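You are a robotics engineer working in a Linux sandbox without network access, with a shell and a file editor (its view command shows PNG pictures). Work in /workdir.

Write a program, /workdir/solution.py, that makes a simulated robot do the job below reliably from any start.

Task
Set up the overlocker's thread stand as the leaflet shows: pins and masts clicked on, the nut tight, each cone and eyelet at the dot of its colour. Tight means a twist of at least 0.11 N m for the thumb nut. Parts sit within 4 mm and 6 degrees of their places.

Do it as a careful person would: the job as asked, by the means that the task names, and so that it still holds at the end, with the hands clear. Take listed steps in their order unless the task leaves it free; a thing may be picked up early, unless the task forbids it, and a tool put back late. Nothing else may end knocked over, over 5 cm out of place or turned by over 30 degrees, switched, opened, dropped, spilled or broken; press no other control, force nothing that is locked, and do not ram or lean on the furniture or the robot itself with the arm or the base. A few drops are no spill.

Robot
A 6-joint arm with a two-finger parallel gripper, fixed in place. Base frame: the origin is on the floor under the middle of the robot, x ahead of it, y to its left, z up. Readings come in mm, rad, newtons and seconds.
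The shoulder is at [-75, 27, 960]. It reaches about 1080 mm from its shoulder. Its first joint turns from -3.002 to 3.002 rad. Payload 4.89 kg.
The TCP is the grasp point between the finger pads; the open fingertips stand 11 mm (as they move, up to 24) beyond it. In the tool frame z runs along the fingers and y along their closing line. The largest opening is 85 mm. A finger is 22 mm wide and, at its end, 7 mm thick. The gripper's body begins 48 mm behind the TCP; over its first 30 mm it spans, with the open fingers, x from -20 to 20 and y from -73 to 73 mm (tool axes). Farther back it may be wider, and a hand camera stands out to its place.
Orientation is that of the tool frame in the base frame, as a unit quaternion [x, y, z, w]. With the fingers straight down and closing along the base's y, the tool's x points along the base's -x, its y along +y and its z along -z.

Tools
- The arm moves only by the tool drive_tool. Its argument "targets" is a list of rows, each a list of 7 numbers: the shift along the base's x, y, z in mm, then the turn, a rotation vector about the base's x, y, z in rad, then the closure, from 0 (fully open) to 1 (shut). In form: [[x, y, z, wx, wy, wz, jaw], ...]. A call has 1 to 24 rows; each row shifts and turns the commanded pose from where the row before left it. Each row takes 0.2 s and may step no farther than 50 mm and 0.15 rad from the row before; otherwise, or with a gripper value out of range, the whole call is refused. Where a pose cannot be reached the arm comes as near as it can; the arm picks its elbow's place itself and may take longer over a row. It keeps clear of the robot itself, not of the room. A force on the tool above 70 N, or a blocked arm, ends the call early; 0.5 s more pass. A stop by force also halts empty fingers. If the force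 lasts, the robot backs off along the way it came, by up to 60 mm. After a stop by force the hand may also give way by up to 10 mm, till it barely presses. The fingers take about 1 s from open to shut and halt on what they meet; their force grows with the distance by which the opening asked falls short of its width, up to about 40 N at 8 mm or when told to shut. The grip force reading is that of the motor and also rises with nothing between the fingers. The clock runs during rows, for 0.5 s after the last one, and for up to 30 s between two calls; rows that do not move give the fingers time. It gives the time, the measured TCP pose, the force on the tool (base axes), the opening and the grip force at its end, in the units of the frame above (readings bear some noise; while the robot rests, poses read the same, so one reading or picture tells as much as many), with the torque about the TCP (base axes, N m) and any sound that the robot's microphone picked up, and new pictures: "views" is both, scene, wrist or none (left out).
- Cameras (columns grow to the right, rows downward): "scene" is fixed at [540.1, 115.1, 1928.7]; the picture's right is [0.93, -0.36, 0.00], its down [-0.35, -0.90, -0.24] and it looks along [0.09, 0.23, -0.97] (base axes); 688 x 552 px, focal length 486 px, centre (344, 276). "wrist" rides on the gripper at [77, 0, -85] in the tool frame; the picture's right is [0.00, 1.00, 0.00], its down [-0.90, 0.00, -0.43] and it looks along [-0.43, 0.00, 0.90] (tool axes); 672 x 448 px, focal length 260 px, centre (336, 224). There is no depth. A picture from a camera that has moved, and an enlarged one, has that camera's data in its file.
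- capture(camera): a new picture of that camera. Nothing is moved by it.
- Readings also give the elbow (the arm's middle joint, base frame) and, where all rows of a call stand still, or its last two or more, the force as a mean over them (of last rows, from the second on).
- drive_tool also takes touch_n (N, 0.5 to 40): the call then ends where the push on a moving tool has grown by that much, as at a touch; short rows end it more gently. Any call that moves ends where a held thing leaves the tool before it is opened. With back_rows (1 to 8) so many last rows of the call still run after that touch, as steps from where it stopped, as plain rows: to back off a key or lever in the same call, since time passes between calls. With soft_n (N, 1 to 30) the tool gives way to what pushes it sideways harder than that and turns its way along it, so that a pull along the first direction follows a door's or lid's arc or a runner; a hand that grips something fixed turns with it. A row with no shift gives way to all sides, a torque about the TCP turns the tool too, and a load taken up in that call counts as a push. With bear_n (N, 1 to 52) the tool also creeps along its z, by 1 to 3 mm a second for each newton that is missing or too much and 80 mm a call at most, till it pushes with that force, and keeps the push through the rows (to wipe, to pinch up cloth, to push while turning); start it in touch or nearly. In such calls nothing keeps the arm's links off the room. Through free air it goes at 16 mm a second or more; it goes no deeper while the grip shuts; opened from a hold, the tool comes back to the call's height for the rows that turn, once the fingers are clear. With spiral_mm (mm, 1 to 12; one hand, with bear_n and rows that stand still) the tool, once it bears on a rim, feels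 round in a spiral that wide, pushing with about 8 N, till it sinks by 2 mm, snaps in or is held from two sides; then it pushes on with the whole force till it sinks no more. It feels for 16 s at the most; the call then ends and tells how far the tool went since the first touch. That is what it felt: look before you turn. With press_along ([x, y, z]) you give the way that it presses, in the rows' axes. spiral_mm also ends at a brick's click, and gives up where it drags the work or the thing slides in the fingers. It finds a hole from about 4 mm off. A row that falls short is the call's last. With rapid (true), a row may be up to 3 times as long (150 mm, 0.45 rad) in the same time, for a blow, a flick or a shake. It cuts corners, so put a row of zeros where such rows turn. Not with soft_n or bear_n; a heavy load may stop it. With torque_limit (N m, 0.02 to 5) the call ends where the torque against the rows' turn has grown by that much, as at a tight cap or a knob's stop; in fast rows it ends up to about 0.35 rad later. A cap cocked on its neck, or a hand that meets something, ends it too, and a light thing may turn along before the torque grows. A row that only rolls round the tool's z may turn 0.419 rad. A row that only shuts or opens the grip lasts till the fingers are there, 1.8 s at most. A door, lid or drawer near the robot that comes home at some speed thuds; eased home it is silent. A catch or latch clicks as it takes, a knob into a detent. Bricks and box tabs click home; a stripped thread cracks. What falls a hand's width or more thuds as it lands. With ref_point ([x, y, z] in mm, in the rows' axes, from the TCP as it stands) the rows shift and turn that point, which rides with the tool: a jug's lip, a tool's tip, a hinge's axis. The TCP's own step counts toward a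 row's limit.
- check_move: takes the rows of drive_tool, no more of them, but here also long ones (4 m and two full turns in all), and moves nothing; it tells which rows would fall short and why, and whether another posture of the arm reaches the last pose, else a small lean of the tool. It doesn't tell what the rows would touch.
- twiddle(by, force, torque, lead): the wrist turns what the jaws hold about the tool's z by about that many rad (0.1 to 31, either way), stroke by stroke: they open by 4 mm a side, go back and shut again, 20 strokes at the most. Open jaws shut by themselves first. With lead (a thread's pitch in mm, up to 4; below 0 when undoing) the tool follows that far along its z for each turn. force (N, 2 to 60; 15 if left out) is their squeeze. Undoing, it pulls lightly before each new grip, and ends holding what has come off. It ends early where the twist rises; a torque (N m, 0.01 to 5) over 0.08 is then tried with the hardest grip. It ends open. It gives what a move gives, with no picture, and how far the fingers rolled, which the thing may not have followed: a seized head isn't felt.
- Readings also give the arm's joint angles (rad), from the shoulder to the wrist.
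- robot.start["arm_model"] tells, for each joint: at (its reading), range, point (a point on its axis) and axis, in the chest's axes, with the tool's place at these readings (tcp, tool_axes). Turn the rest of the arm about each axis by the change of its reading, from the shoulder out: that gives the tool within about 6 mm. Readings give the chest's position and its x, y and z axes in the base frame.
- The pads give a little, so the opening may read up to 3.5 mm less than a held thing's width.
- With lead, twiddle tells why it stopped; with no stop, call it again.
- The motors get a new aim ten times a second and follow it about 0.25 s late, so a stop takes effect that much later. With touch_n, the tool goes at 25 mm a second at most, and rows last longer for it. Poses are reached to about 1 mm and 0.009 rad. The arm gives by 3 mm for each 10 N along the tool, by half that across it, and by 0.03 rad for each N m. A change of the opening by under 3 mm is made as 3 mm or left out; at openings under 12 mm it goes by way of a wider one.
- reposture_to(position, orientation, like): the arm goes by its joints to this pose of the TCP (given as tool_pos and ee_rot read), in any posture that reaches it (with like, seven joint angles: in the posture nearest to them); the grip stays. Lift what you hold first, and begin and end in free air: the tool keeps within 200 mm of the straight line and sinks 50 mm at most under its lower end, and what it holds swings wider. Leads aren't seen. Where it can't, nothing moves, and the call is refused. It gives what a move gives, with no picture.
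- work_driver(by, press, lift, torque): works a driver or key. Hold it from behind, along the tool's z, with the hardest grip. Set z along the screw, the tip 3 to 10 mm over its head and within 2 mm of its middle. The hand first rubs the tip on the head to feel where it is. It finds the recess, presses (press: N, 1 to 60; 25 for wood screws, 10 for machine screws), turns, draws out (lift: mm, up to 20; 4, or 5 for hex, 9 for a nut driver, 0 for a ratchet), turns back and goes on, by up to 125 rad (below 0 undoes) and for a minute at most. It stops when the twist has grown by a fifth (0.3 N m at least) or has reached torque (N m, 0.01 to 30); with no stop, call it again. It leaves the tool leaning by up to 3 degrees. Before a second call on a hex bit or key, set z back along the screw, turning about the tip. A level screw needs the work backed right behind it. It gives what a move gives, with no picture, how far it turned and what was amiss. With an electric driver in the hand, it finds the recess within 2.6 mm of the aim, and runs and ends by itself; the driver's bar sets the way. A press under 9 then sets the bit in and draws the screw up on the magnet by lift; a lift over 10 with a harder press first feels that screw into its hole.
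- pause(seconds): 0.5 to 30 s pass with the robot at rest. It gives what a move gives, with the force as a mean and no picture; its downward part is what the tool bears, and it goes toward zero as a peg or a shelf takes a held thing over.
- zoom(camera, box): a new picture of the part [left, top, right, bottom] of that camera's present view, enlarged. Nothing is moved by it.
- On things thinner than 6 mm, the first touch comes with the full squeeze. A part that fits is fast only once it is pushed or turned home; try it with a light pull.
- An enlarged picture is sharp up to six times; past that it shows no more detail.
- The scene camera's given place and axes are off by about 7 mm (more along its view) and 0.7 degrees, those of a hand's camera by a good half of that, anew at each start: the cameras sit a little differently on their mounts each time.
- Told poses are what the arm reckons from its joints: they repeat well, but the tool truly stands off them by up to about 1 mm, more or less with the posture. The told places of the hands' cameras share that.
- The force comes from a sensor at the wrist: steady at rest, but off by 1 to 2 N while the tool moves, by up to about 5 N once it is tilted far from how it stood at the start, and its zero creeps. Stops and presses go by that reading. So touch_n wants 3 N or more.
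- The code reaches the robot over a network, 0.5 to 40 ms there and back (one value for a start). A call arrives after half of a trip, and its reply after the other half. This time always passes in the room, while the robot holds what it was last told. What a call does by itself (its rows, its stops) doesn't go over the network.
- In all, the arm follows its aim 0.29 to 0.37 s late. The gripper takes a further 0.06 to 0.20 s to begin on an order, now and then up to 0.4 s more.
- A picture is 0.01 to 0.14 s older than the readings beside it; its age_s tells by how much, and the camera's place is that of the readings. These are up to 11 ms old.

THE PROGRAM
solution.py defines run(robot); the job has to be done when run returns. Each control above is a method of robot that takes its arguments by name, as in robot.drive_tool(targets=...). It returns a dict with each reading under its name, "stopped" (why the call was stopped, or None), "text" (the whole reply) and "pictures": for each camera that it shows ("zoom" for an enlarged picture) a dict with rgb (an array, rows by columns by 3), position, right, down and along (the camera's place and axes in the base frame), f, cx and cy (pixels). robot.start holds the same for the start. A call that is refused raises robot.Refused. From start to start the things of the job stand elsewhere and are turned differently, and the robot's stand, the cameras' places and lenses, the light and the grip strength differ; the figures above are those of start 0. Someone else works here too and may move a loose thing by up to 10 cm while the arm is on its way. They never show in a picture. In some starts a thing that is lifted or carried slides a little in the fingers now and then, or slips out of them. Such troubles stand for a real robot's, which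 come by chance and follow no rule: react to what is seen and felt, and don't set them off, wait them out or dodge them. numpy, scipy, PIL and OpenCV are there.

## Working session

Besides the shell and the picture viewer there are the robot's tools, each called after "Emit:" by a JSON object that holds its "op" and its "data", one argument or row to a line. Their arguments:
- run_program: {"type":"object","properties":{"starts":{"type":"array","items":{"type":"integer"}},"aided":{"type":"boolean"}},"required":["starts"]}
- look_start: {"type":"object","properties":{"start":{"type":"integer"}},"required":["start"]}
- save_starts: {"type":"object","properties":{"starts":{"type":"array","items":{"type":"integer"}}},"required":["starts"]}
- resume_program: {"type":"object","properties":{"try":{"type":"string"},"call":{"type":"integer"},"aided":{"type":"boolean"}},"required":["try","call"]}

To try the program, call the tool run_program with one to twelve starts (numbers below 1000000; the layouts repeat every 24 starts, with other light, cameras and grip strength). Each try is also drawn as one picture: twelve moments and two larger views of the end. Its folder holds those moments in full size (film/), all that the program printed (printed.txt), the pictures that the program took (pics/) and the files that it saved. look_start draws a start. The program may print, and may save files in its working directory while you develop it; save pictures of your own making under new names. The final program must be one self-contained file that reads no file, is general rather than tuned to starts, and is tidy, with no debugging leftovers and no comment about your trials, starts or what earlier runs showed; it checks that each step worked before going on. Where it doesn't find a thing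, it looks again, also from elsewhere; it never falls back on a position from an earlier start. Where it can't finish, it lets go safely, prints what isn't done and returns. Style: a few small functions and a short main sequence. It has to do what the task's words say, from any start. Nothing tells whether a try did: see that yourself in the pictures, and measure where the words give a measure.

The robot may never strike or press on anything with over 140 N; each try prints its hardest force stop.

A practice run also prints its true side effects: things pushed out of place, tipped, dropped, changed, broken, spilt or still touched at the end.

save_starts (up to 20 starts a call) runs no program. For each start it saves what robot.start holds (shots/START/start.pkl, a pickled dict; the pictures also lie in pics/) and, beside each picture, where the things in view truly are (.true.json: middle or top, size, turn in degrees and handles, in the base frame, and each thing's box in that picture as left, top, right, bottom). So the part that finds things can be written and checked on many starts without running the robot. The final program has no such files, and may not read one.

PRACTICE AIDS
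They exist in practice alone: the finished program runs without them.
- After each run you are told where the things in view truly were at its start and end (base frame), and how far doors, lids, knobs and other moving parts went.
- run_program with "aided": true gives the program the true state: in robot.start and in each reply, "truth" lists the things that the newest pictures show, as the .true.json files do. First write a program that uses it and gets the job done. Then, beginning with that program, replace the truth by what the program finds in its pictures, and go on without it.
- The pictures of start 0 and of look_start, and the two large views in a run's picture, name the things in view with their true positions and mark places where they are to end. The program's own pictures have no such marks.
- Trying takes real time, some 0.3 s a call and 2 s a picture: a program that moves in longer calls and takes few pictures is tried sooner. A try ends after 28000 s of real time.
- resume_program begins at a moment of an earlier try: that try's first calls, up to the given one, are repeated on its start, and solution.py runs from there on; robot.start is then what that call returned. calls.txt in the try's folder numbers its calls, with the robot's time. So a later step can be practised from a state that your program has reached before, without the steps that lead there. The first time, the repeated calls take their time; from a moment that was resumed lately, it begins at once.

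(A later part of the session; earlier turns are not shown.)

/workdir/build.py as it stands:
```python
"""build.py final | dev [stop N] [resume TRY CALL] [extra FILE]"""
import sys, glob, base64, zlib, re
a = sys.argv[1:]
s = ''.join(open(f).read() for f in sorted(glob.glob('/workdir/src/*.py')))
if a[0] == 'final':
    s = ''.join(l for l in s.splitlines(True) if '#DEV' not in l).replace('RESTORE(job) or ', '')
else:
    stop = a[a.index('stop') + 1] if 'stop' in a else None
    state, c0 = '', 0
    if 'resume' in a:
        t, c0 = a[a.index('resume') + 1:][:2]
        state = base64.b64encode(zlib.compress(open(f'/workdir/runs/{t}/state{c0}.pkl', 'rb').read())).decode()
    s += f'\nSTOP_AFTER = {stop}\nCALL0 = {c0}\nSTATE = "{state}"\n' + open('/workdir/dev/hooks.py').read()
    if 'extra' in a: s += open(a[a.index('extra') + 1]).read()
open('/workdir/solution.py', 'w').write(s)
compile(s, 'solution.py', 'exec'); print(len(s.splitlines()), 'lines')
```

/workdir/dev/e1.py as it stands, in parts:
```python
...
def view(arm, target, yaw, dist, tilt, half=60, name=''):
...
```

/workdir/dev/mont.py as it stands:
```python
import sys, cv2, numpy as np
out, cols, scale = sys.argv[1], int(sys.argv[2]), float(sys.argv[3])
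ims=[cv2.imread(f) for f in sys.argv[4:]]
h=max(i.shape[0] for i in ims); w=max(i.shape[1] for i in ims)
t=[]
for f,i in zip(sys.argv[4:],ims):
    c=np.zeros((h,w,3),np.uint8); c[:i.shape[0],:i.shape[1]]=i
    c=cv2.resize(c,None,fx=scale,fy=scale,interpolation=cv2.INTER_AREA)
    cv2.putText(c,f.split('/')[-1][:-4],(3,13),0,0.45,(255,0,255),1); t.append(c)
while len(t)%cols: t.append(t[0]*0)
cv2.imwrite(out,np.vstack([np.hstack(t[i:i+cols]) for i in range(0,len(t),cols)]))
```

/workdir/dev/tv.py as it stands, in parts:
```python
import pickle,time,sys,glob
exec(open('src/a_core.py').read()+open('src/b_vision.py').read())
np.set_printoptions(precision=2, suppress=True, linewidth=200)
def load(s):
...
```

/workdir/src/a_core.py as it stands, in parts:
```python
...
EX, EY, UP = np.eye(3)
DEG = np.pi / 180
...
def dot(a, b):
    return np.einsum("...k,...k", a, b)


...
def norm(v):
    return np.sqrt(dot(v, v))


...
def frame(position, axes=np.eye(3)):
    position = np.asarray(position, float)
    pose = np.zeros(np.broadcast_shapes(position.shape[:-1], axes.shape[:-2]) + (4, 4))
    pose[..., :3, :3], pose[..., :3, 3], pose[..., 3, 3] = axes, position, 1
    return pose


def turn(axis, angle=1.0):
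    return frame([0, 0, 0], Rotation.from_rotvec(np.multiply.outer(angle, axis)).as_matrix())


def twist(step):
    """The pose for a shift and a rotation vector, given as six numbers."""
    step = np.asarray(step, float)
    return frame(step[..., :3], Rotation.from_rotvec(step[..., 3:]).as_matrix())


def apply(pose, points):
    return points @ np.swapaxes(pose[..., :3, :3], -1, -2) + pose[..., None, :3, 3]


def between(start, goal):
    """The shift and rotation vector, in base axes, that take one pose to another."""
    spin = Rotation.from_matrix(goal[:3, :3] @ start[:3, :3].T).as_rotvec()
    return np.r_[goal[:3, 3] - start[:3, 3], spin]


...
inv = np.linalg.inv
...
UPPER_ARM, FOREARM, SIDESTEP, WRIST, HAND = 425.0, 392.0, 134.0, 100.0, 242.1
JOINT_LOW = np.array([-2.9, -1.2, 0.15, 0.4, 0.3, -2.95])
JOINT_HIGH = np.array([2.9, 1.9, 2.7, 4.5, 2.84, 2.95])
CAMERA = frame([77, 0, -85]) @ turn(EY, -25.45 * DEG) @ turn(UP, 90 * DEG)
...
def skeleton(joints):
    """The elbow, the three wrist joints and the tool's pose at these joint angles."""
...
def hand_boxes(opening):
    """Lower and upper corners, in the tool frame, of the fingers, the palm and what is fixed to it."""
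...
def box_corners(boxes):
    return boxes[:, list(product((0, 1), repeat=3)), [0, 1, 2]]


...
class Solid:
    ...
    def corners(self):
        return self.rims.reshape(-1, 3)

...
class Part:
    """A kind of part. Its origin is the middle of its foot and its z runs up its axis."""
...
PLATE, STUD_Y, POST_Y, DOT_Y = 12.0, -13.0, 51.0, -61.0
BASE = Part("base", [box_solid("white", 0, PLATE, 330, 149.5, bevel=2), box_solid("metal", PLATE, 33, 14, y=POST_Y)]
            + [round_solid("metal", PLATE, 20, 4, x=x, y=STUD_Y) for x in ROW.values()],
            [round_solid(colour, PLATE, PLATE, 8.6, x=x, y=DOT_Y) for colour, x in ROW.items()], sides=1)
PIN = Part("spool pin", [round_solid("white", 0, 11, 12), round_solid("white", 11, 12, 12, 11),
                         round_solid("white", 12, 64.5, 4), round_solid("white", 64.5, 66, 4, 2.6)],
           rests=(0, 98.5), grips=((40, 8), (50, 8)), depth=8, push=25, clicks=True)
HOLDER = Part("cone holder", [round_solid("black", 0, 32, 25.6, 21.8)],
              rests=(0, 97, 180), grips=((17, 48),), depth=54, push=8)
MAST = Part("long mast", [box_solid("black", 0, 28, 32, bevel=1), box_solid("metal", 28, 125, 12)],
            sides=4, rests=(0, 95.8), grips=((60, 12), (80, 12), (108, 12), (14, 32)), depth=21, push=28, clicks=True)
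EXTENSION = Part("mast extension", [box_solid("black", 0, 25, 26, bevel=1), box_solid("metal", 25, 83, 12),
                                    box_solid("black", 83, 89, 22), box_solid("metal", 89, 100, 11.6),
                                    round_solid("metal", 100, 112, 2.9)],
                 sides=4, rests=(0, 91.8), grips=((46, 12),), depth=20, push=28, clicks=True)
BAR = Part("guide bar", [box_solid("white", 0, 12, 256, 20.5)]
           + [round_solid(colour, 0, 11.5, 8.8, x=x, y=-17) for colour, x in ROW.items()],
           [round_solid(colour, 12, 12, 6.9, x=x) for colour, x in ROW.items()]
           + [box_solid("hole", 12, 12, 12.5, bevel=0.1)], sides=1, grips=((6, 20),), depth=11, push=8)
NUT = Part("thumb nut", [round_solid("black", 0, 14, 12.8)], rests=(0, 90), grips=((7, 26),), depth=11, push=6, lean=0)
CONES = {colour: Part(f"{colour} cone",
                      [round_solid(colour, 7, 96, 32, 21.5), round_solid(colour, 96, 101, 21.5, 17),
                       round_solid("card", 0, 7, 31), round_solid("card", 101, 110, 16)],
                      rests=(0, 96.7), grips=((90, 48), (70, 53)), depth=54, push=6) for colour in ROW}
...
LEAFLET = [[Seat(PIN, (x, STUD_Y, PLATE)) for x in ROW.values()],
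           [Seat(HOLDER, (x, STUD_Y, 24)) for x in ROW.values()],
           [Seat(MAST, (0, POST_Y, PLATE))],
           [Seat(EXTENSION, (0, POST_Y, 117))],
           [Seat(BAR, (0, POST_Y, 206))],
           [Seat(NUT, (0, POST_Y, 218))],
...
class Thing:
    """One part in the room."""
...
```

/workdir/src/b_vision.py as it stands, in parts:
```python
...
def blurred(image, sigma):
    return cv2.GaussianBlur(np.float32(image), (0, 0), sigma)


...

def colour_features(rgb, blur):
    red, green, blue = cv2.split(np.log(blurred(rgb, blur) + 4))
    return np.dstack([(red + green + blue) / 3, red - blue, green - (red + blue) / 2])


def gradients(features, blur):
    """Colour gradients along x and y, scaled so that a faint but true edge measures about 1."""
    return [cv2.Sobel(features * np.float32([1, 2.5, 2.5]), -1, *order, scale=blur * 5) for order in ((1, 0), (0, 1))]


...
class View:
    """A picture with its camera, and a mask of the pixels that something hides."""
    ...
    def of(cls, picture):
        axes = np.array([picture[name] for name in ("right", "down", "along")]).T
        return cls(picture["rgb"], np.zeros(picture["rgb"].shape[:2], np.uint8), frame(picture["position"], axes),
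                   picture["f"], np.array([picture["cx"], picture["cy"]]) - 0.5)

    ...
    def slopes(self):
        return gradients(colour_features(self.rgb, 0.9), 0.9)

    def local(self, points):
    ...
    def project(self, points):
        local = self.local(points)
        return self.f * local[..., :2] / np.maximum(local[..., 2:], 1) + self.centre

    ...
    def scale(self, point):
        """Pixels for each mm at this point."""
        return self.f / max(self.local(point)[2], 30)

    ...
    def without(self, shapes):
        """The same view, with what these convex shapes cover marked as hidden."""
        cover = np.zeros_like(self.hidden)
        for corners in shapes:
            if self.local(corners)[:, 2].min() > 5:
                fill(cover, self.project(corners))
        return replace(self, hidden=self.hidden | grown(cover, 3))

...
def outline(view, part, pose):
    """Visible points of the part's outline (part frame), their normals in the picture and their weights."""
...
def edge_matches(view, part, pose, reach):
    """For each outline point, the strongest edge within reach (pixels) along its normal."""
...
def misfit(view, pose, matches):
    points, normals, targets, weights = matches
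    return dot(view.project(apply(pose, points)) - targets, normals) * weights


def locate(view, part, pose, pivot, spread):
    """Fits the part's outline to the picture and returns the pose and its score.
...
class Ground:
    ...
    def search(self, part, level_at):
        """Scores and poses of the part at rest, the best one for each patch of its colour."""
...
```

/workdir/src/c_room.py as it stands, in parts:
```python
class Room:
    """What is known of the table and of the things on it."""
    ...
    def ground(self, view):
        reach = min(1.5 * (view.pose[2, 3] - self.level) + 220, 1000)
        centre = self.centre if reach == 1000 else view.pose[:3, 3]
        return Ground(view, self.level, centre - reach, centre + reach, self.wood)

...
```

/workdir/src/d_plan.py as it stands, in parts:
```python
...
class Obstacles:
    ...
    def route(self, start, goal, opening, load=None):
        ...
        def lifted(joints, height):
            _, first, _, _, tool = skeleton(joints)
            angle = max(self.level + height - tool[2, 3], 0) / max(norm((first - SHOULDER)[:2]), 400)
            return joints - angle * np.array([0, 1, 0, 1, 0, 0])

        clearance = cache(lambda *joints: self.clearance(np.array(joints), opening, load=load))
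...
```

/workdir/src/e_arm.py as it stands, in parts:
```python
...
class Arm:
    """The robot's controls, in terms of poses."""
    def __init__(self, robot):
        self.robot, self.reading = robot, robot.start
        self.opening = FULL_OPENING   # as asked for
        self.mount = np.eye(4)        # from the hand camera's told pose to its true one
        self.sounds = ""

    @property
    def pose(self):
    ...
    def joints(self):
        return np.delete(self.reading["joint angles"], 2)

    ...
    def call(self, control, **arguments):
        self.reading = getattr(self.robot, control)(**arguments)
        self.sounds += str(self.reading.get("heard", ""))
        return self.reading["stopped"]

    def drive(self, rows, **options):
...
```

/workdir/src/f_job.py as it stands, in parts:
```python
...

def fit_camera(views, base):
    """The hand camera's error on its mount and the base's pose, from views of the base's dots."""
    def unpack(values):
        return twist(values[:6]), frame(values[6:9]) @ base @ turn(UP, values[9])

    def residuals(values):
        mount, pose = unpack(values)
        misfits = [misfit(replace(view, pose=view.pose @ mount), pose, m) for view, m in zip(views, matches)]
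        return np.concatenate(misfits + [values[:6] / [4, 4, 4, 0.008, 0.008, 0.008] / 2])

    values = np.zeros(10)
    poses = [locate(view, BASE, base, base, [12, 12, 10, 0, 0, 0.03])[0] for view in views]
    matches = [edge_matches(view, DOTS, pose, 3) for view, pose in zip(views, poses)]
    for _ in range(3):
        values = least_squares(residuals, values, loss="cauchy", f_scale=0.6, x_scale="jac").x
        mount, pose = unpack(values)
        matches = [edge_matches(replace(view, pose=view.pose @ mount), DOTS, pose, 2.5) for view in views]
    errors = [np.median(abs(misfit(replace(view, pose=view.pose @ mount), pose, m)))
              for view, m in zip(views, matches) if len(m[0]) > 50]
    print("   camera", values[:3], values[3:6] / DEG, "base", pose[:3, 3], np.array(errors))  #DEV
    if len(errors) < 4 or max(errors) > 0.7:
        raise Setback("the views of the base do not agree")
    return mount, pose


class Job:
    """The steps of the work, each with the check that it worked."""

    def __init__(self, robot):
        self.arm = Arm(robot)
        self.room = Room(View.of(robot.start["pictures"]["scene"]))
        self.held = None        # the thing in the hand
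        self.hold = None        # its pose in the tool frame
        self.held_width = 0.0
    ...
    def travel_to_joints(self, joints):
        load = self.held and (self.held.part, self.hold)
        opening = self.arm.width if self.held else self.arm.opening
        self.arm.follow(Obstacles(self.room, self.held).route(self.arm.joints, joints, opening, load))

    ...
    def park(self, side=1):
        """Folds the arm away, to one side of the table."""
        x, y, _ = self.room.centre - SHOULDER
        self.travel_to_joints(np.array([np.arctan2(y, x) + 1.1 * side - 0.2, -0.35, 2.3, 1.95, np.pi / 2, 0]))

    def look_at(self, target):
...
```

```bash
cd /workdir && python3 -c "
import pickle
for s in (1,2,3,8,9,11):
    L=pickle.load(open(f'runs/007_start{s}/log.pkl','rb'))
    print(s,[ (k,r.get('joint angles'),r.get('tool_pos')) for k,r in L[:2]], [k for k in L[1][1]])
"; cat runs/007_start1/calls.txt | cut -c1-250 | head; cat runs/009_start0/calls.txt | cut -c1-1500
cat > dev/x1.py <<'EOF'

def run(robot):
    arm = Arm(robot)
    q0 = arm.joints
    def chk(q):
        path = skeleton(np.linspace(q0, q, 25))[-1]
        rows = [[*map(float, between(a, b)), 0] for a, b in pairwise(path)]
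        r = robot.check_move(targets=rows)
        print(np.array(q), r['text'][:260].replace('\n', ' | '))
    for q1 in (-0.5, 0.5, 1.5):
        chk([q1, -0.35, 2.3, 1.95, np.pi / 2, 0])
    chk([1.5, -0.35, 2.3, 1.95, np.pi / 2, 1.5])
    chk([1.5, -0.35, 2.3, 1.95, np.pi / 2, 2.9])
    chk([1.5, -0.35, 1.9, 1.55, np.pi / 2, 0])
    chk([1.5, -0.1, 2.3, 2.2, np.pi / 2, 0])
    chk([1.5, 0.2, 2.5, 2.7, np.pi / 2, 0])
    chk([1.5, 0.2, 2.5, 2.7, np.pi / 2, 2.9])
EOF
python3 build.py dev extra dev/x1.py
```

```text
1 [('start', [1.295, 0.166, 0.0, 1.557, 1.723, 1.571, 1.297], [82.6, 573.3, 1078.0]), ('scene', None, None)] ['stopped', 'taken', 'truth', 'pictures']
2 [('start', [1.349, 0.031, 0.0, 1.749, 1.78, 1.571, 1.349], [38.2, 514.0, 1061.0]), ('scene', None, None)] ['stopped', 'taken', 'truth', 'pictures']
3 [('start', [0.611, 0.201, 0.0, 1.712, 1.913, 1.571, 0.609], [437.4, 427.1, 1003.3]), ('scene', None, None)] ['stopped', 'taken', 'truth', 'pictures']
8 [('start', [-1.002, 0.049, 0.0, 1.817, 1.866, 1.571, -1.0], [440.3, -345.4, 1028.3]), ('scene', None, None)] ['stopped', 'taken', 'truth', 'pictures']
9 [('start', [0.398, 0.185, 0.0, 1.756, 1.941, 1.571, 0.398], [509.3, 334.6, 994.5]), ('scene', None, None)] ['stopped', 'taken', 'truth', 'pictures']
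11 [('start', [-0.086, 0.058, 0.0, 1.929, 1.986, 1.571, -0.087], [552.7, 92.2, 983.6]), ('scene', None, None)] ['stopped', 'taken', 'truth', 'pictures']
1 2.4 s drive_tool
2 2.4 s capture
3 2.5 s zoom
4 2.5 s zoom
5 2.5 s zoom
6 2.6 s zoom
7 8.2 s drive_tool
8 8.2 s capture
9 11.3 s drive_tool
10 11.3 s capture
1 2.8 s drive_tool
1443 lines
```

Emit:
{"op": "run_program", "data": {
  "starts": [0],
  "aided": true
}}

```text
start 0: the program ran to its end; ended at 0 s after 9 calls; force stops 0; side effects: none; picture: runs/010_start0/film.png
truly, at the start (base frame, mm): thread stand base middle [568.0, 531.0, 756.0], turned -134.0 degrees; cone holder middle [748.0, 224.0, 756.0], turned 35.0 degrees; thread cone middle [366.0, 761.0, 795.0], turned 20.0 degrees; cone holder middle [963.0, 339.0, 756.0], turned 159.0 degrees; thread cone middle [440.0, 621.0, 795.0], turned 67.0 degrees; cone holder middle [760.0, 49.0, 756.0], turned 125.0 degrees; thread cone middle [512.0, 722.0, 795.0], turned -62.0 degrees; cone holder middle [840.0, 436.0, 756.0], turned -170.0 degrees; thread cone middle [259.0, 732.0, 795.0], turned 147.0 degrees; thread guide bar middle [610.0, 200.0, 746.0], turned -42.0 degrees; long mast middle [1049.0, 206.0, 752.0], turned -146.0 degrees; mast extension middle [815.0, 139.0, 796.0], turned -14.0 degrees; spool pin middle [185.0, 657.0, 748.0], turned -75.0 degrees; spool pin middle [303.0, 612.0, 748.0], turned 159.0 degrees; spool pin middle [275.0, 541.0, 749.0], turned -144.0 degrees; spool pin middle [314.0, 472.0, 748.0], turned -144.0 degrees
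truly, at the end (base frame, mm): thread stand base middle [568.0, 531.0, 756.0], turned -134.0 degrees; cone holder middle [748.0, 224.0, 756.0], turned 35.0 degrees; thread cone middle [366.0, 761.0, 795.0], turned 20.0 degrees; cone holder middle [963.0, 339.0, 756.0], turned 159.0 degrees; thread cone middle [440.0, 621.0, 795.0], turned 67.0 degrees; cone holder middle [760.0, 49.0, 756.0], turned 125.0 degrees; thread cone middle [512.0, 722.0, 795.0], turned -62.0 degrees; cone holder middle [840.0, 436.0, 756.0], turned -170.0 degrees; thread cone middle [259.0, 732.0, 795.0], turned 147.0 degrees; thread guide bar middle [610.0, 200.0, 746.0], turned -42.0 degrees; long mast middle [1049.0, 206.0, 752.0], turned -146.0 degrees; mast extension middle [815.0, 139.0, 796.0], turned -14.0 degrees; spool pin middle [185.0, 657.0, 748.0], turned -75.0 degrees; spool pin middle [303.0, 612.0, 748.0], turned 159.0 degrees; spool pin middle [275.0, 541.0, 749.0], turned -144.0 degrees; spool pin middle [314.0, 472.0, 748.0], turned -144.0 degrees
[-0.5  -0.35  2.3   1.95  1.57  0.  ] every row is in reach
[ 0.5  -0.35  2.3   1.95  1.57  0.  ] every row is in reach
[ 1.5  -0.35  2.3   1.95  1.57  0.  ] would fall short: row 18, 19, 20, 21, 22, 23, 24 (row 18: the arm would meet the robot's body; short by 10.0 mm and 0.07 rad; no clear posture reaches the last pose from here; it does with the tool turned by [-0.262, 0.017, 0.0] rad about the base axes)
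[ 1.5  -0.35  2.3   1.95  1.57  1.5 ] would fall short: row 18, 19, 20, 21, 22, 23, 24 (row 18: the arm would meet the robot's body; short by 10.0 mm and 0.0 rad; no clear posture reaches the last pose from here; it does with the tool turned by [-0.262, 0.0, 0.0] rad about the base axes)
[ 1.5  -0.35  2.3   1.95  1.57  2.9 ] would fall short: row 18, 19, 20, 21, 22, 23, 24 (row 18: the arm would meet the robot's body; short by 10.0 mm and 0.052 rad; no clear posture reaches the last pose from here; it does with the tool turned by [0.052, -0.262, 0.0] rad about the base axes)
[ 1.5  -0.35  1.9   1.55  1.57  0.  ] would fall short: row 18, 19, 20, 21, 22, 23, 24 (row 18: the arm would meet the robot's body; short by 10.0 mm and 0.07 rad; another posture of the arm reaches the last pose)
[ 1.5  -0.1   2.3   2.2   1.57  0.  ] every row is in reach
[1.5  0.2  2.5  2.7  1.57 0.  ] every row is in reach
[1.5  0.2  2.5  2.7  1.57 2.9 ] every row is in reach
```

```bash
cd /workdir && cat > dev/x1.py <<'EOF'

import re
def run(robot):
    arm = Arm(robot)
    q0 = arm.joints
    out = []
    for q1 in np.arange(-2.0, 2.3, 0.4):
        a = np.array([q1, 0.3, 1.6, 1.9, np.pi / 2, 0]); b = np.array([q1, -0.7, 2.2, 1.5, np.pi / 2, 0])
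        qs = np.r_[np.linspace(q0, a, 11), np.linspace(a, b, 15)[1:]]
        rows = [[*map(float, between(a, b)), 0] for a, b in pairwise(skeleton(qs)[-1])]
        r = robot.check_move(targets=rows)
        m = re.search(r'\(row (\d+): ([^;]*)', r['text'])
        out.append(f"{q1:.1f}:" + (f"{qs[int(m[1])][:2]} {m[2][-14:]}" if m else 'ok'))
    print(' | '.join(out))
EOF
python3 build.py dev extra dev/x1.py
```

```text
1440 lines
```

Emit:
{"op": "run_program", "data": {
  "starts": [0,5,7],
  "aided": true
}}

```text
start 0: the program ran to its end; ended at 0 s after 11 calls; force stops 0; side effects: none; picture: runs/011_start0/film.png
truly, at the start (base frame, mm): thread stand base middle [568.0, 531.0, 756.0], turned -134.0 degrees; cone holder middle [748.0, 224.0, 756.0], turned 35.0 degrees; thread cone middle [366.0, 761.0, 795.0], turned 20.0 degrees; cone holder middle [963.0, 339.0, 756.0], turned 159.0 degrees; thread cone middle [440.0, 621.0, 795.0], turned 67.0 degrees; cone holder middle [760.0, 49.0, 756.0], turned 125.0 degrees; thread cone middle [512.0, 722.0, 795.0], turned -62.0 degrees; cone holder middle [840.0, 436.0, 756.0], turned -170.0 degrees; thread cone middle [259.0, 732.0, 795.0], turned 147.0 degrees; thread guide bar middle [610.0, 200.0, 746.0], turned -42.0 degrees; long mast middle [1049.0, 206.0, 752.0], turned -146.0 degrees; mast extension middle [815.0, 139.0, 796.0], turned -14.0 degrees; spool pin middle [185.0, 657.0, 748.0], turned -75.0 degrees; spool pin middle [303.0, 612.0, 748.0], turned 159.0 degrees; spool pin middle [275.0, 541.0, 749.0], turned -144.0 degrees; spool pin middle [314.0, 472.0, 748.0], turned -144.0 degrees
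truly, at the end (base frame, mm): thread stand base middle [568.0, 531.0, 756.0], turned -134.0 degrees; cone holder middle [748.0, 224.0, 756.0], turned 35.0 degrees; thread cone middle [366.0, 761.0, 795.0], turned 20.0 degrees; cone holder middle [963.0, 339.0, 756.0], turned 159.0 degrees; thread cone middle [440.0, 621.0, 795.0], turned 67.0 degrees; cone holder middle [760.0, 49.0, 756.0], turned 125.0 degrees; thread cone middle [512.0, 722.0, 795.0], turned -62.0 degrees; cone holder middle [840.0, 436.0, 756.0], turned -170.0 degrees; thread cone middle [259.0, 732.0, 795.0], turned 147.0 degrees; thread guide bar middle [610.0, 200.0, 746.0], turned -42.0 degrees; long mast middle [1049.0, 206.0, 752.0], turned -146.0 degrees; mast extension middle [815.0, 139.0, 796.0], turned -14.0 degrees; spool pin middle [185.0, 657.0, 748.0], turned -75.0 degrees; spool pin middle [303.0, 612.0, 748.0], turned 159.0 degrees; spool pin middle [275.0, 541.0, 749.0], turned -144.0 degrees; spool pin middle [314.0, 472.0, 748.0], turned -144.0 degrees
-2.0:[-2.   0.3] e robot's body | -1.6:ok | -1.2:ok | -0.8:ok | -0.4:ok | -0.0:ok | 0.4:ok | 0.8:[ 0.8  -0.34] e robot's body | 1.2:[ 1.2  -0.34] e robot's body | 1.6:[ 1.6 -0.2] e robot's body | 2.0:[ 2.   -0.06] e robot's body

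start 5: the program ran to its end; ended at 0 s after 11 calls; force stops 0; side effects: none; picture: runs/011_start5/film.png
truly, at the start (base frame, mm): thread stand base middle [608.0, 559.0, 756.0], turned -46.0 degrees; cone holder middle [961.0, 366.0, 756.0], turned -51.0 degrees; thread cone middle [300.0, 953.0, 795.0], turned -139.0 degrees; cone holder middle [754.0, 279.0, 756.0], turned -12.0 degrees; thread cone middle [332.0, 700.0, 795.0], turned 174.0 degrees; cone holder middle [871.0, 481.0, 756.0], turned -37.0 degrees; thread cone middle [499.0, 783.0, 795.0], turned 71.0 degrees; cone holder middle [829.0, 97.0, 756.0], turned 29.0 degrees; thread cone middle [278.0, 796.0, 795.0], turned 148.0 degrees; thread guide bar middle [500.0, 434.0, 746.0], turned 136.0 degrees; long mast middle [951.0, 177.0, 752.0], turned -86.0 degrees; mast extension middle [878.0, 290.0, 796.0], turned -29.0 degrees; spool pin middle [116.0, 763.0, 748.0], turned 179.0 degrees; spool pin middle [220.0, 719.0, 748.0], turned 170.0 degrees; spool pin middle [260.0, 618.0, 748.0], turned -127.0 degrees; spool pin middle [378.0, 587.0, 748.0], turned -120.0 degrees
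truly, at the end (base frame, mm): thread stand base middle [608.0, 559.0, 756.0], turned -46.0 degrees; cone holder middle [961.0, 366.0, 756.0], turned -51.0 degrees; thread cone middle [300.0, 953.0, 795.0], turned -139.0 degrees; cone holder middle [754.0, 279.0, 756.0], turned -12.0 degrees; thread cone middle [332.0, 700.0, 795.0], turned 174.0 degrees; cone holder middle [871.0, 481.0, 756.0], turned -37.0 degrees; thread cone middle [499.0, 783.0, 795.0], turned 71.0 degrees; cone holder middle [829.0, 97.0, 756.0], turned 29.0 degrees; thread cone middle [278.0, 796.0, 795.0], turned 148.0 degrees; thread guide bar middle [500.0, 434.0, 746.0], turned 136.0 degrees; long mast middle [951.0, 177.0, 752.0], turned -86.0 degrees; mast extension middle [878.0, 290.0, 796.0], turned -29.0 degrees; spool pin middle [116.0, 763.0, 748.0], turned 179.0 degrees; spool pin middle [220.0, 719.0, 748.0], turned 170.0 degrees; spool pin middle [260.0, 618.0, 748.0], turned -127.0 degrees; spool pin middle [378.0, 587.0, 748.0], turned -120.0 degrees
-2.0:[-2.   0.3] e robot's body | -1.6:ok | -1.2:ok | -0.8:ok | -0.4:ok | -0.0:ok | 0.4:ok | 0.8:[ 0.8  -0.34] e robot's body | 1.2:[ 1.2  -0.34] e robot's body | 1.6:[ 1.6 -0.2] e robot's body | 2.0:[ 2.   -0.06] e robot's body

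start 7: the program ran to its end; ended at 0 s after 11 calls; force stops 0; side effects: none; picture: runs/011_start7/film.png
truly, at the start (base frame, mm): thread stand base middle [575.0, -398.0, 756.0], turned -132.0 degrees; cone holder middle [675.0, -516.0, 756.0], turned 177.0 degrees; thread cone middle [932.0, -184.0, 795.0], turned -168.0 degrees; cone holder middle [339.0, -825.0, 756.0], turned 69.0 degrees; thread cone middle [658.0, -143.0, 795.0], turned -132.0 degrees; cone holder middle [159.0, -574.0, 756.0], turned 166.0 degrees; thread cone middle [761.0, -447.0, 795.0], turned 94.0 degrees; cone holder middle [296.0, -685.0, 756.0], turned 53.0 degrees; thread cone middle [818.0, -104.0, 795.0], turned 48.0 degrees; thread guide bar middle [342.0, -368.0, 746.0], turned 75.0 degrees; long mast middle [222.0, -719.0, 752.0], turned 44.0 degrees; mast extension middle [330.0, -580.0, 796.0], turned -148.0 degrees; spool pin middle [842.0, -3.0, 749.0], turned -139.0 degrees; spool pin middle [673.0, -34.0, 749.0], turned 106.0 degrees; spool pin middle [607.0, -74.0, 748.0], turned 48.0 degrees; spool pin middle [452.0, -201.0, 748.0], turned -178.0 degrees
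truly, at the end (base frame, mm): thread stand base middle [575.0, -398.0, 756.0], turned -132.0 degrees; cone holder middle [675.0, -516.0, 756.0], turned 177.0 degrees; thread cone middle [932.0, -184.0, 795.0], turned -168.0 degrees; cone holder middle [339.0, -825.0, 756.0], turned 69.0 degrees; thread cone middle [658.0, -143.0, 795.0], turned -132.0 degrees; cone holder middle [159.0, -574.0, 756.0], turned 166.0 degrees; thread cone middle [761.0, -447.0, 795.0], turned 94.0 degrees; cone holder middle [296.0, -685.0, 756.0], turned 53.0 degrees; thread cone middle [818.0, -104.0, 795.0], turned 48.0 degrees; thread guide bar middle [342.0, -368.0, 746.0], turned 75.0 degrees; long mast middle [222.0, -719.0, 752.0], turned 44.0 degrees; mast extension middle [330.0, -580.0, 796.0], turned -148.0 degrees; spool pin middle [842.0, -3.0, 749.0], turned -139.0 degrees; spool pin middle [673.0, -34.0, 749.0], turned 106.0 degrees; spool pin middle [607.0, -74.0, 748.0], turned 48.0 degrees; spool pin middle [452.0, -201.0, 748.0], turned -178.0 degrees
-2.0:[-2.   0.3] e robot's body | -1.6:ok | -1.2:ok | -0.8:ok | -0.4:ok | -0.0:ok | 0.4:ok | 0.8:[ 0.8  -0.34] e robot's body | 1.2:[ 1.2  -0.34] e robot's body | 1.6:[ 1.6 -0.2] e robot's body | 2.0:[ 2.   -0.06] e robot's body
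```

```bash
cd /workdir && python3 - <<'EOF'
import re
def sub(f, a, b):
    s = open(f).read(); assert s.count(a) == 1, (f, a, s.count(a)); open(f, 'w').write(s.replace(a, b))
sub('src/a_core.py', "JOINT_LOW = np.array([-2.9, -1.2,", "JOINT_LOW = np.array([-1.9, -0.12,")
sub('src/a_core.py', "JOINT_HIGH = np.array([2.9, 1.9,", "JOINT_HIGH = np.array([1.75, 1.9,")
sub('src/d_plan.py', """            return joints - angle * np.array([0, 1, 0, 1, 0, 0])
""", """            shoulder = np.clip(joints[1] - JOINT_LOW[1], 0, angle)
            elbow = angle - shoulder
            return joints - [0, shoulder, elbow, shoulder + elbow, 0, 0]
""")
sub('src/e_arm.py', """        return self.reading["stopped"]
""", """        self.stopped = self.reading["stopped"] or ("out of reach" if "out of reach" in self.reading["text"] else None)
        return self.stopped
""")
s = open('src/e_arm.py').read().replace("""f"the arm was {self.reading['stopped']}\"""", """f"the arm stopped short ({self.stopped})\"""").replace("""        self.sounds = ""

""", """        self.stopped, self.sounds = None, ""

"""); open('src/e_arm.py', 'w').write(s)
sub('src/f_job.py', """        self.travel_to_joints(np.array([np.arctan2(y, x) + 1.1 * side - 0.2, -0.35, 2.3, 1.95, np.pi / 2, 0]))
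""", """        swivel = np.clip(np.arctan2(y, x) + 1.2 * side - 0.3, JOINT_LOW[0], JOINT_HIGH[0])
        self.travel_to_joints(np.array([swivel, -0.08, 2.03, 1.95, np.pi / 2, 0]))
""")
EOF
python3 build.py dev stop 4
```

```text
1430 lines
```

Emit:
{"op": "run_program", "data": {
  "starts": [0],
  "aided": true
}}

```text
start 0: the program ran to its end; ended at 37 s after 16 calls; force stops 0; side effects: none; picture: runs/012_start0/film.png
truly, at the start (base frame, mm): thread stand base middle [568.0, 531.0, 756.0], turned -134.0 degrees; cone holder middle [748.0, 224.0, 756.0], turned 35.0 degrees; thread cone middle [366.0, 761.0, 795.0], turned 20.0 degrees; cone holder middle [963.0, 339.0, 756.0], turned 159.0 degrees; thread cone middle [440.0, 621.0, 795.0], turned 67.0 degrees; cone holder middle [760.0, 49.0, 756.0], turned 125.0 degrees; thread cone middle [512.0, 722.0, 795.0], turned -62.0 degrees; cone holder middle [840.0, 436.0, 756.0], turned -170.0 degrees; thread cone middle [259.0, 732.0, 795.0], turned 147.0 degrees; thread guide bar middle [610.0, 200.0, 746.0], turned -42.0 degrees; long mast middle [1049.0, 206.0, 752.0], turned -146.0 degrees; mast extension middle [815.0, 139.0, 796.0], turned -14.0 degrees; spool pin middle [185.0, 657.0, 748.0], turned -75.0 degrees; spool pin middle [303.0, 612.0, 748.0], turned 159.0 degrees; spool pin middle [275.0, 541.0, 749.0], turned -144.0 degrees; spool pin middle [314.0, 472.0, 748.0], turned -144.0 degrees
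truly, at the end (base frame, mm): thread stand base middle [568.0, 531.0, 756.0], turned -134.0 degrees; cone holder middle [748.0, 224.0, 756.0], turned 35.0 degrees; thread cone middle [366.0, 761.0, 795.0], turned 20.0 degrees; cone holder middle [963.0, 339.0, 756.0], turned 159.0 degrees; thread cone middle [440.0, 621.0, 795.0], turned 67.0 degrees; cone holder middle [760.0, 49.0, 756.0], turned 125.0 degrees; thread cone middle [512.0, 722.0, 795.0], turned -62.0 degrees; cone holder middle [840.0, 436.0, 756.0], turned -170.0 degrees; thread cone middle [259.0, 732.0, 795.0], turned 147.0 degrees; thread guide bar middle [610.0, 200.0, 746.0], turned -42.0 degrees; long mast middle [1049.0, 206.0, 752.0], turned -146.0 degrees; mast extension middle [815.0, 139.0, 796.0], turned -14.0 degrees; spool pin middle [185.0, 657.0, 748.0], turned -75.0 degrees; spool pin middle [303.0, 612.0, 748.0], turned 159.0 degrees; spool pin middle [275.0, 541.0, 749.0], turned -144.0 degrees; spool pin middle [314.0, 472.0, 748.0], turned -144.0 degrees
   camera [-0.39  0.68  2.34] [ 0.17 -0.38  0.16] base [567.34 531.08 739.74] [0.49 0.43 0.7  0.68 0.69 0.6 ]
Traceback (most recent call last):
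  File "solution.py", line 1427, in run
    try: _run(_Spy(robot))
         ~~~~^^^^^^^^^^^^^
  File "solution.py", line 1377, in run
    RESTORE(job) or job.get_bearings()
                    ~~~~~~~~~~~~~~~~^^
  File "solution.py", line 1126, in get_bearings
    self.arm.mount, room.base.pose = fit_camera(views, pose)
                                     ~~~~~~~~~~^^^^^^^^^^^^^
  File "solution.py", line 1067, in fit_camera
    raise Setback("the views of the base do not agree")
<run_path>.Setback: the views of the base do not agree
 taken
end calls 16 real 34 cpu 6
```

```bash
cd /workdir && ls runs/012_start0/pics; python3 dev/mont.py /tmp/m.png 3 0.7 runs/012_start0/pics/*wrist.png; cat runs/012_start0/pics/004_wrist.json
```

```text
000_scene.json
000_scene.png
000_wrist.json
000_wrist.png
002_scene.json
002_scene.png
005_wrist.json
005_wrist.png
009_wrist.json
009_wrist.png
011_wrist.json
011_wrist.png
014_wrist.json
014_wrist.png
018_wrist.json
018_wrist.png
021_wrist.json
021_wrist.pngcat: runs/012_start0/pics/004_wrist.json: No such file or directory
```

View /tmp/m.png

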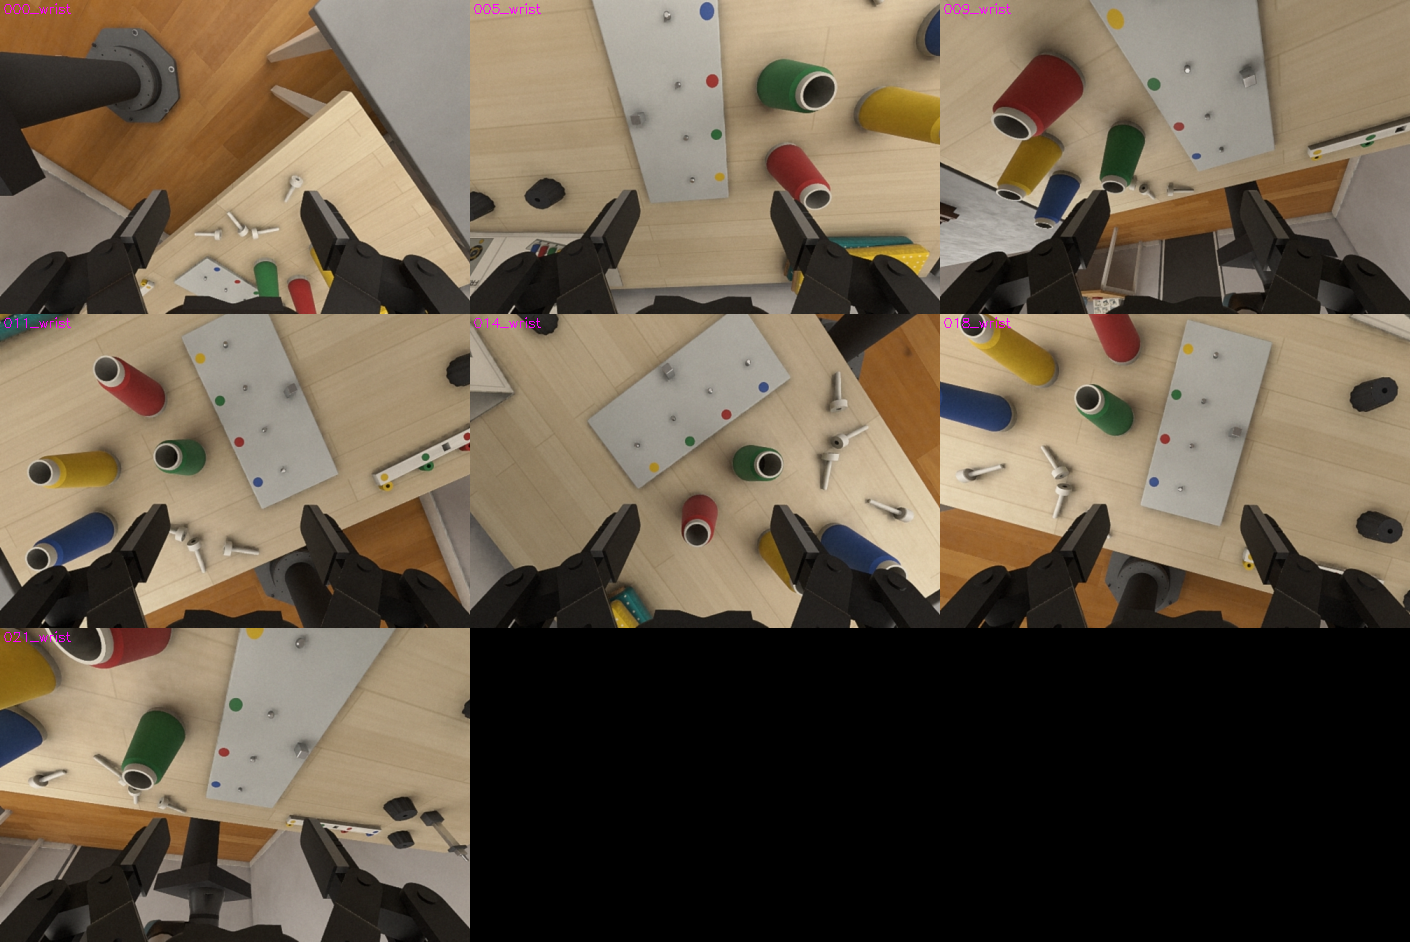

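```bash
cd /workdir && cat runs/012_start0/pics/005_wrist.json; cat runs/012_start0/calls.txt | tail -5; cat > dev/lib.py <<'EOF'
import pickle,time,sys,glob,os,json
exec(''.join(open(f).read() for f in sorted(glob.glob('/workdir/src/*.py'))))
np.set_printoptions(precision=2, suppress=True, linewidth=220)
TRUTH=lambda t:''
CHECKPOINT=lambda j:0
PARTS={p.name:p for p in [BASE,PIN,HOLDER,MAST,EXTENSION,BAR,NUT,*CONES.values()]}
SEATS=[s for st in LEAFLET for s in st]
def pic(f):
    j=json.load(open(f[:-4]+'.json')); j['rgb']=cv2.imread(f)[...,::-1].copy(); return j
def hand(f,mount=np.eye(4),width=85):
    v=View.of(pic(f)); tool=v.pose@inv(CAMERA); v.pose=v.pose@mount
    return v.without(apply(tool,box_corners(hand_boxes(width)))),tool
def state(f):
    st=pickle.load(open(f,'rb')); r=Room.__new__(Room); vars(r).update(st['room']); r.base=Thing(BASE,st['base'])
    r.things=[Thing(PARTS[n],p,None if s is None else SEATS[s]) for n,p,s in st['things']]
    return r,st
def draw(v,items,out,k=3,box=None):
    im=cv2.resize(np.uint8(np.clip(v.rgb,0,255))[...,::-1],None,fx=k,fy=k,interpolation=cv2.INTER_CUBIC)
    allp=[]
    for n,(part,pose) in enumerate(items):
        p=outline(v,part,pose)[0]
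        px=(v.project(apply(pose,p))+.5)*k-.5; allp.append(px)
        for x,y in px: cv2.circle(im,(int(x*16),int(y*16)),12,[(255,0,255),(0,255,0),(0,0,255)][n%3],-1,cv2.LINE_AA,4)
    if box is True:
        p=np.concatenate(allp); lo=np.maximum(p.min(0)-20*k,0).astype(int); hi=(p.max(0)+20*k).astype(int); im=im[lo[1]:hi[1],lo[0]:hi[0]]
    elif box: im=im[box[1]*k:box[3]*k,box[0]*k:box[2]*k]
    cv2.imwrite(out,im)
EOF
cat > /tmp/t.py <<'EOF'
exec(open('/workdir/dev/lib.py').read())
fs=sorted(glob.glob('runs/012_start0/pics/*wrist.png'))[1:]
views=[hand(f)[0] for f in fs]
room=Room(View.of(pic('runs/012_start0/pics/002_scene.png')))
score,pose=max(room.ground(views[0]).search(BASE,lambda p:740),key=lambda t:t[0]); print(score)
import types
src=open('src/f_job.py').read(); exec(src[src.index('def fit_camera'):src.index('class Job')].replace('> 0.7','> 7'))
mount,base=fit_camera(views,pose)
for v in views:
    v=replace(v,pose=v.pose@mount)
    out=[]
    for m in BASE.marks:
        p=Part('d',[],[m]); mt=edge_matches(v,p,base,2.5)
        if len(mt[0])<15: continue
        r=misfit(v,base,mt)/np.maximum(mt[3],1e-3); A=np.c_[mt[1],np.ones(len(r))]
        x=np.linalg.lstsq(A,r,rcond=None)[0]; out.append(f"{x} sd {np.std(r-A@x):.2f} s {v.scale(apply(base,m.corners)[0]):.2f}")
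    print(' | '.join(out))
EOF
python3 /tmp/t.py
```

```text
{"position": [491.4, 531.0, 1027.9], "right": [-0.6438, 0.7652, -0.0011], "down": [0.6915, 0.5825, 0.4273], "along": [0.3275, 0.2743, -0.9041], "f": 259.7, "cx": 336.0, "cy": 224.0, "age_s": 0.037}12 31.5 s drive_tool
13 34.2 s drive_tool
14 34.2 s capture
15 37.3 s drive_tool
16 37.3 s capture
0.7333555221557617
   camera [-0.39  0.68  2.34] [ 0.17 -0.38  0.16] base [567.34 531.08 739.74] [0.49 0.43 0.7  0.68 0.69 0.6 ]
[ 0.5  -0.7   0.98] sd 0.04 s 0.82 | [ 0.37 -0.56  0.74] sd 0.04 s 0.92 | [ 0.23 -0.31  0.54] sd 0.05 s 1.04 | [0.05 0.28 0.32] sd 0.07 s 1.20
[0.23 0.12 0.37] sd 0.06 s 1.32 | [ 0.01 -0.36  0.41] sd 0.07 s 1.04 | [-0.12 -0.61  0.62] sd 0.07 s 0.87 | [-0.24 -0.72  0.76] sd 0.07 s 0.74
[-0.22  0.61  0.93] sd 0.06 s 0.84 | [-0.06  0.25  0.68] sd 0.05 s 0.82 | [ 0.12 -0.08  0.7 ] sd 0.06 s 0.81 | [ 0.25 -0.3   0.68] sd 0.04 s 0.80
[0.61 0.23 0.91] sd 0.04 s 0.81 | [0.41 0.02 0.68] sd 0.05 s 0.82 | [ 0.05 -0.04  0.66] sd 0.05 s 0.83 | [-0.34  0.04  0.59] sd 0.06 s 0.83
[-0.63  0.46  0.86] sd 0.03 s 0.84 | [-0.21  0.16  0.71] sd 0.05 s 0.83 | [0.04 0.01 0.68] sd 0.04 s 0.82 | [ 0.31 -0.05  0.66] sd 0.05 s 0.80
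[-0.49  0.08  0.34] sd 0.03 s 1.40 | [-0.25 -0.29  0.44] sd 0.05 s 1.07 | [-0.08 -0.3   0.67] sd 0.06 s 0.87 | [-0.1  -0.17  0.82] sd 0.06 s 0.74
```

```bash
cd /workdir && cat >> /tmp/t.py <<'EOF'
print()
def slopes(v):
    red,green,blue=cv2.split(blurred(v.rgb,.9)); light=blurred(v.rgb,5).mean(-1,keepdims=True)+4
    return [g/light for g in gradients(np.dstack([(red + green + blue) / 3, red - blue, green - (red + blue) / 2]),.9)]
for v in views:
    v=replace(v,pose=v.pose@mount); v.__dict__['slopes']=slopes(v)
    out=[]
    for m in BASE.marks:
        p=Part('d',[],[m]); mt=edge_matches(v,p,base,2.5)
        if len(mt[0])<15: continue
        r=misfit(v,base,mt)/np.maximum(mt[3],1e-3); A=np.c_[mt[1],np.ones(len(r))]
        x=np.linalg.lstsq(A,r,rcond=None)[0]; out.append(f"{x} sd {np.std(r-A@x):.2f} s {v.scale(apply(base,m.corners)[0]):.2f}")
    print(' | '.join(out))
EOF
python3 /tmp/t.py | tail -6
```

```text
[ 0.5  -0.67  0.31] sd 0.04 s 0.82 | [ 0.38 -0.56  0.23] sd 0.05 s 0.92 | [ 0.24 -0.33  0.15] sd 0.04 s 1.04 | [ 0.05  0.29 -0.07] sd 0.05 s 1.20
[ 0.22  0.13 -0.18] sd 0.06 s 1.32 | [ 0.01 -0.37  0.04] sd 0.08 s 1.04 | [-0.12 -0.62  0.28] sd 0.07 s 0.87 | [-0.21 -0.77  0.32] sd 0.08 s 0.74
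[-0.23  0.61  0.27] sd 0.06 s 0.84 | [-0.07  0.23  0.18] sd 0.05 s 0.82 | [ 0.1  -0.09  0.3 ] sd 0.07 s 0.81 | [ 0.25 -0.3   0.23] sd 0.05 s 0.80
[0.64 0.21 0.24] sd 0.04 s 0.81 | [0.43 0.01 0.22] sd 0.08 s 0.82 | [ 0.04 -0.02  0.25] sd 0.06 s 0.83 | [-0.34  0.06  0.16] sd 0.06 s 0.83
[-0.64  0.49  0.19] sd 0.04 s 0.84 | [-0.2   0.17  0.2 ] sd 0.06 s 0.83 | [0.05 0.01 0.24] sd 0.05 s 0.82 | [ 0.32 -0.06  0.23] sd 0.05 s 0.80
[-0.51  0.05 -0.19] sd 0.05 s 1.40 | [-0.27 -0.3   0.02] sd 0.06 s 1.07 | [-0.09 -0.3   0.27] sd 0.05 s 0.87 | [-0.09 -0.17  0.36] sd 0.05 s 0.74
```

```bash
cd /workdir && python3 - <<'EOF'
def sub(f, a, b):
    s = open(f).read(); assert s.count(a) == 1, (f, a, s.count(a)); open(f, 'w').write(s.replace(a, b))
sub('src/b_vision.py', """def colour_features(rgb, blur):
    red, green, blue = cv2.split(np.log(blurred(rgb, blur) + 4))
    return np.dstack([(red + green + blue) / 3, red - blue, green - (red + blue) / 2])
""", """def opposed(rgb):
    red, green, blue = cv2.split(rgb)
    return np.dstack([(red + green + blue) / 3, red - blue, green - (red + blue) / 2])


def colour_features(rgb, blur):
    return opposed(np.log(blurred(rgb, blur) + 4))
""")
sub('src/b_vision.py', """        return gradients(colour_features(self.rgb, 0.9), 0.9)
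""", """        light = blurred(self.rgb, 5).mean(-1, keepdims=True) + 4
        return [slope / light for slope in gradients(opposed(blurred(self.rgb, 0.9)), 0.9)]
""")
sub('src/a_core.py', "PLATE, PLATE, 8.6,", "PLATE, PLATE, 9,")
EOF
cat > /tmp/t.py <<'EOF'
exec(open('/workdir/dev/lib.py').read())
def dot_centres(view,pose):
    out=[]
    for m in BASE.marks:
        p=Part('d',[],[m]); ps=pose
        mt=edge_matches(view,p,pose,3)
        if len(mt[0])<15 or norm(mt[1].mean(0))>.25: continue
        r=misfit(view,pose,mt)/np.maximum(mt[3],1e-3); A=np.c_[mt[1],np.ones(len(r))]
        x=np.linalg.lstsq(A,r,rcond=None)[0]; c=m.corners.mean(0)
        out.append(np.r_[c,view.project(apply(pose,c))[0]-x[:2]])
    return np.array(out)
def go(views,pose):
  D=[dot_centres(v,locate(v,BASE,pose,pose,[12,12,10,0,0,.03])[0]) for v in views]
  for extra in ([0,0,0,0],[1,0,0,0],[1,1,0,0],[1,1,1,1]):
    def res(x,pr=False):
        base=frame(x[6:9])@pose@turn(UP,x[9]); o=[]; e=x[10:]*extra
        for v,d in zip(views,D):
            w=replace(v,pose=v.pose@twist(x[:6])); u=(w.project(apply(base,d[:,:3]*(1+e[2],1,1)))-w.centre)/w.f
            r=u*(1+e[0]+e[1]*dot(u,u)[:,None])*w.f+w.centre-d[:,3:]; o.append(r.ravel())
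            if pr: print('    ',r.ravel())
        return np.r_[np.concatenate(o),x[:6]/[4,4,4,.008,.008,.008]*.2,x[10:]]
    s=least_squares(res,np.zeros(14),x_scale='jac'); x=s.x
    print(extra,'rms',np.sqrt((s.fun[:-10]**2).mean()).round(2),x[:3],x[3:6]/DEG,pose[:3,3]+x[6:9],x[10:]*100)
    if extra==[1,1,0,0]: res(x,PR)
PR=True
fs=sorted(glob.glob('runs/012_start0/pics/*wrist.png'))[1:]
views=[hand(f)[0] for f in fs]
room=Room(View.of(pic('runs/012_start0/pics/002_scene.png')))
score,pose=max(room.ground(views[0]).search(BASE,lambda p:740),key=lambda t:t[0]); go(views,pose)
PR=False
for s in (1,2,3,8,9,11):
    fs=sorted(glob.glob(f'runs/007_start{s}/pics/*wrist.png'))[1:]
    views=[hand(f)[0] for f in fs]
    room=Room(View.of(pic(f'runs/007_start{s}/pics/000_scene.png')))
    score,pose=max(room.ground(views[0]).search(BASE,lambda p:740),key=lambda t:t[0]); print(s,score,views[0].f); go(views,pose)
EOF
python3 /tmp/t.py
```

```text
Traceback (most recent call last):
  File "/tmp/t.py", line 29, in <module>
    score,pose=max(room.ground(views[0]).search(BASE,lambda p:740),key=lambda t:t[0]); go(views,pose)
                                                                                       ~~^^^^^^^^^^^^
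  File "/tmp/t.py", line 13, in go
    D=[dot_centres(v,locate(v,BASE,pose,pose,[12,12,10,0,0,.03])[0]) for v in views]
                     ~~~~~~^^^^^^^^^^^^^^^^^^^^^^^^^^^^^^^^^^^^^
  File "<string>", line 477, in locate
  File "<string>", line 438, in edge_matches
  File "<string>", line 418, in outline
IndexError: index 10 is out of bounds for axis 0 with size 10
```

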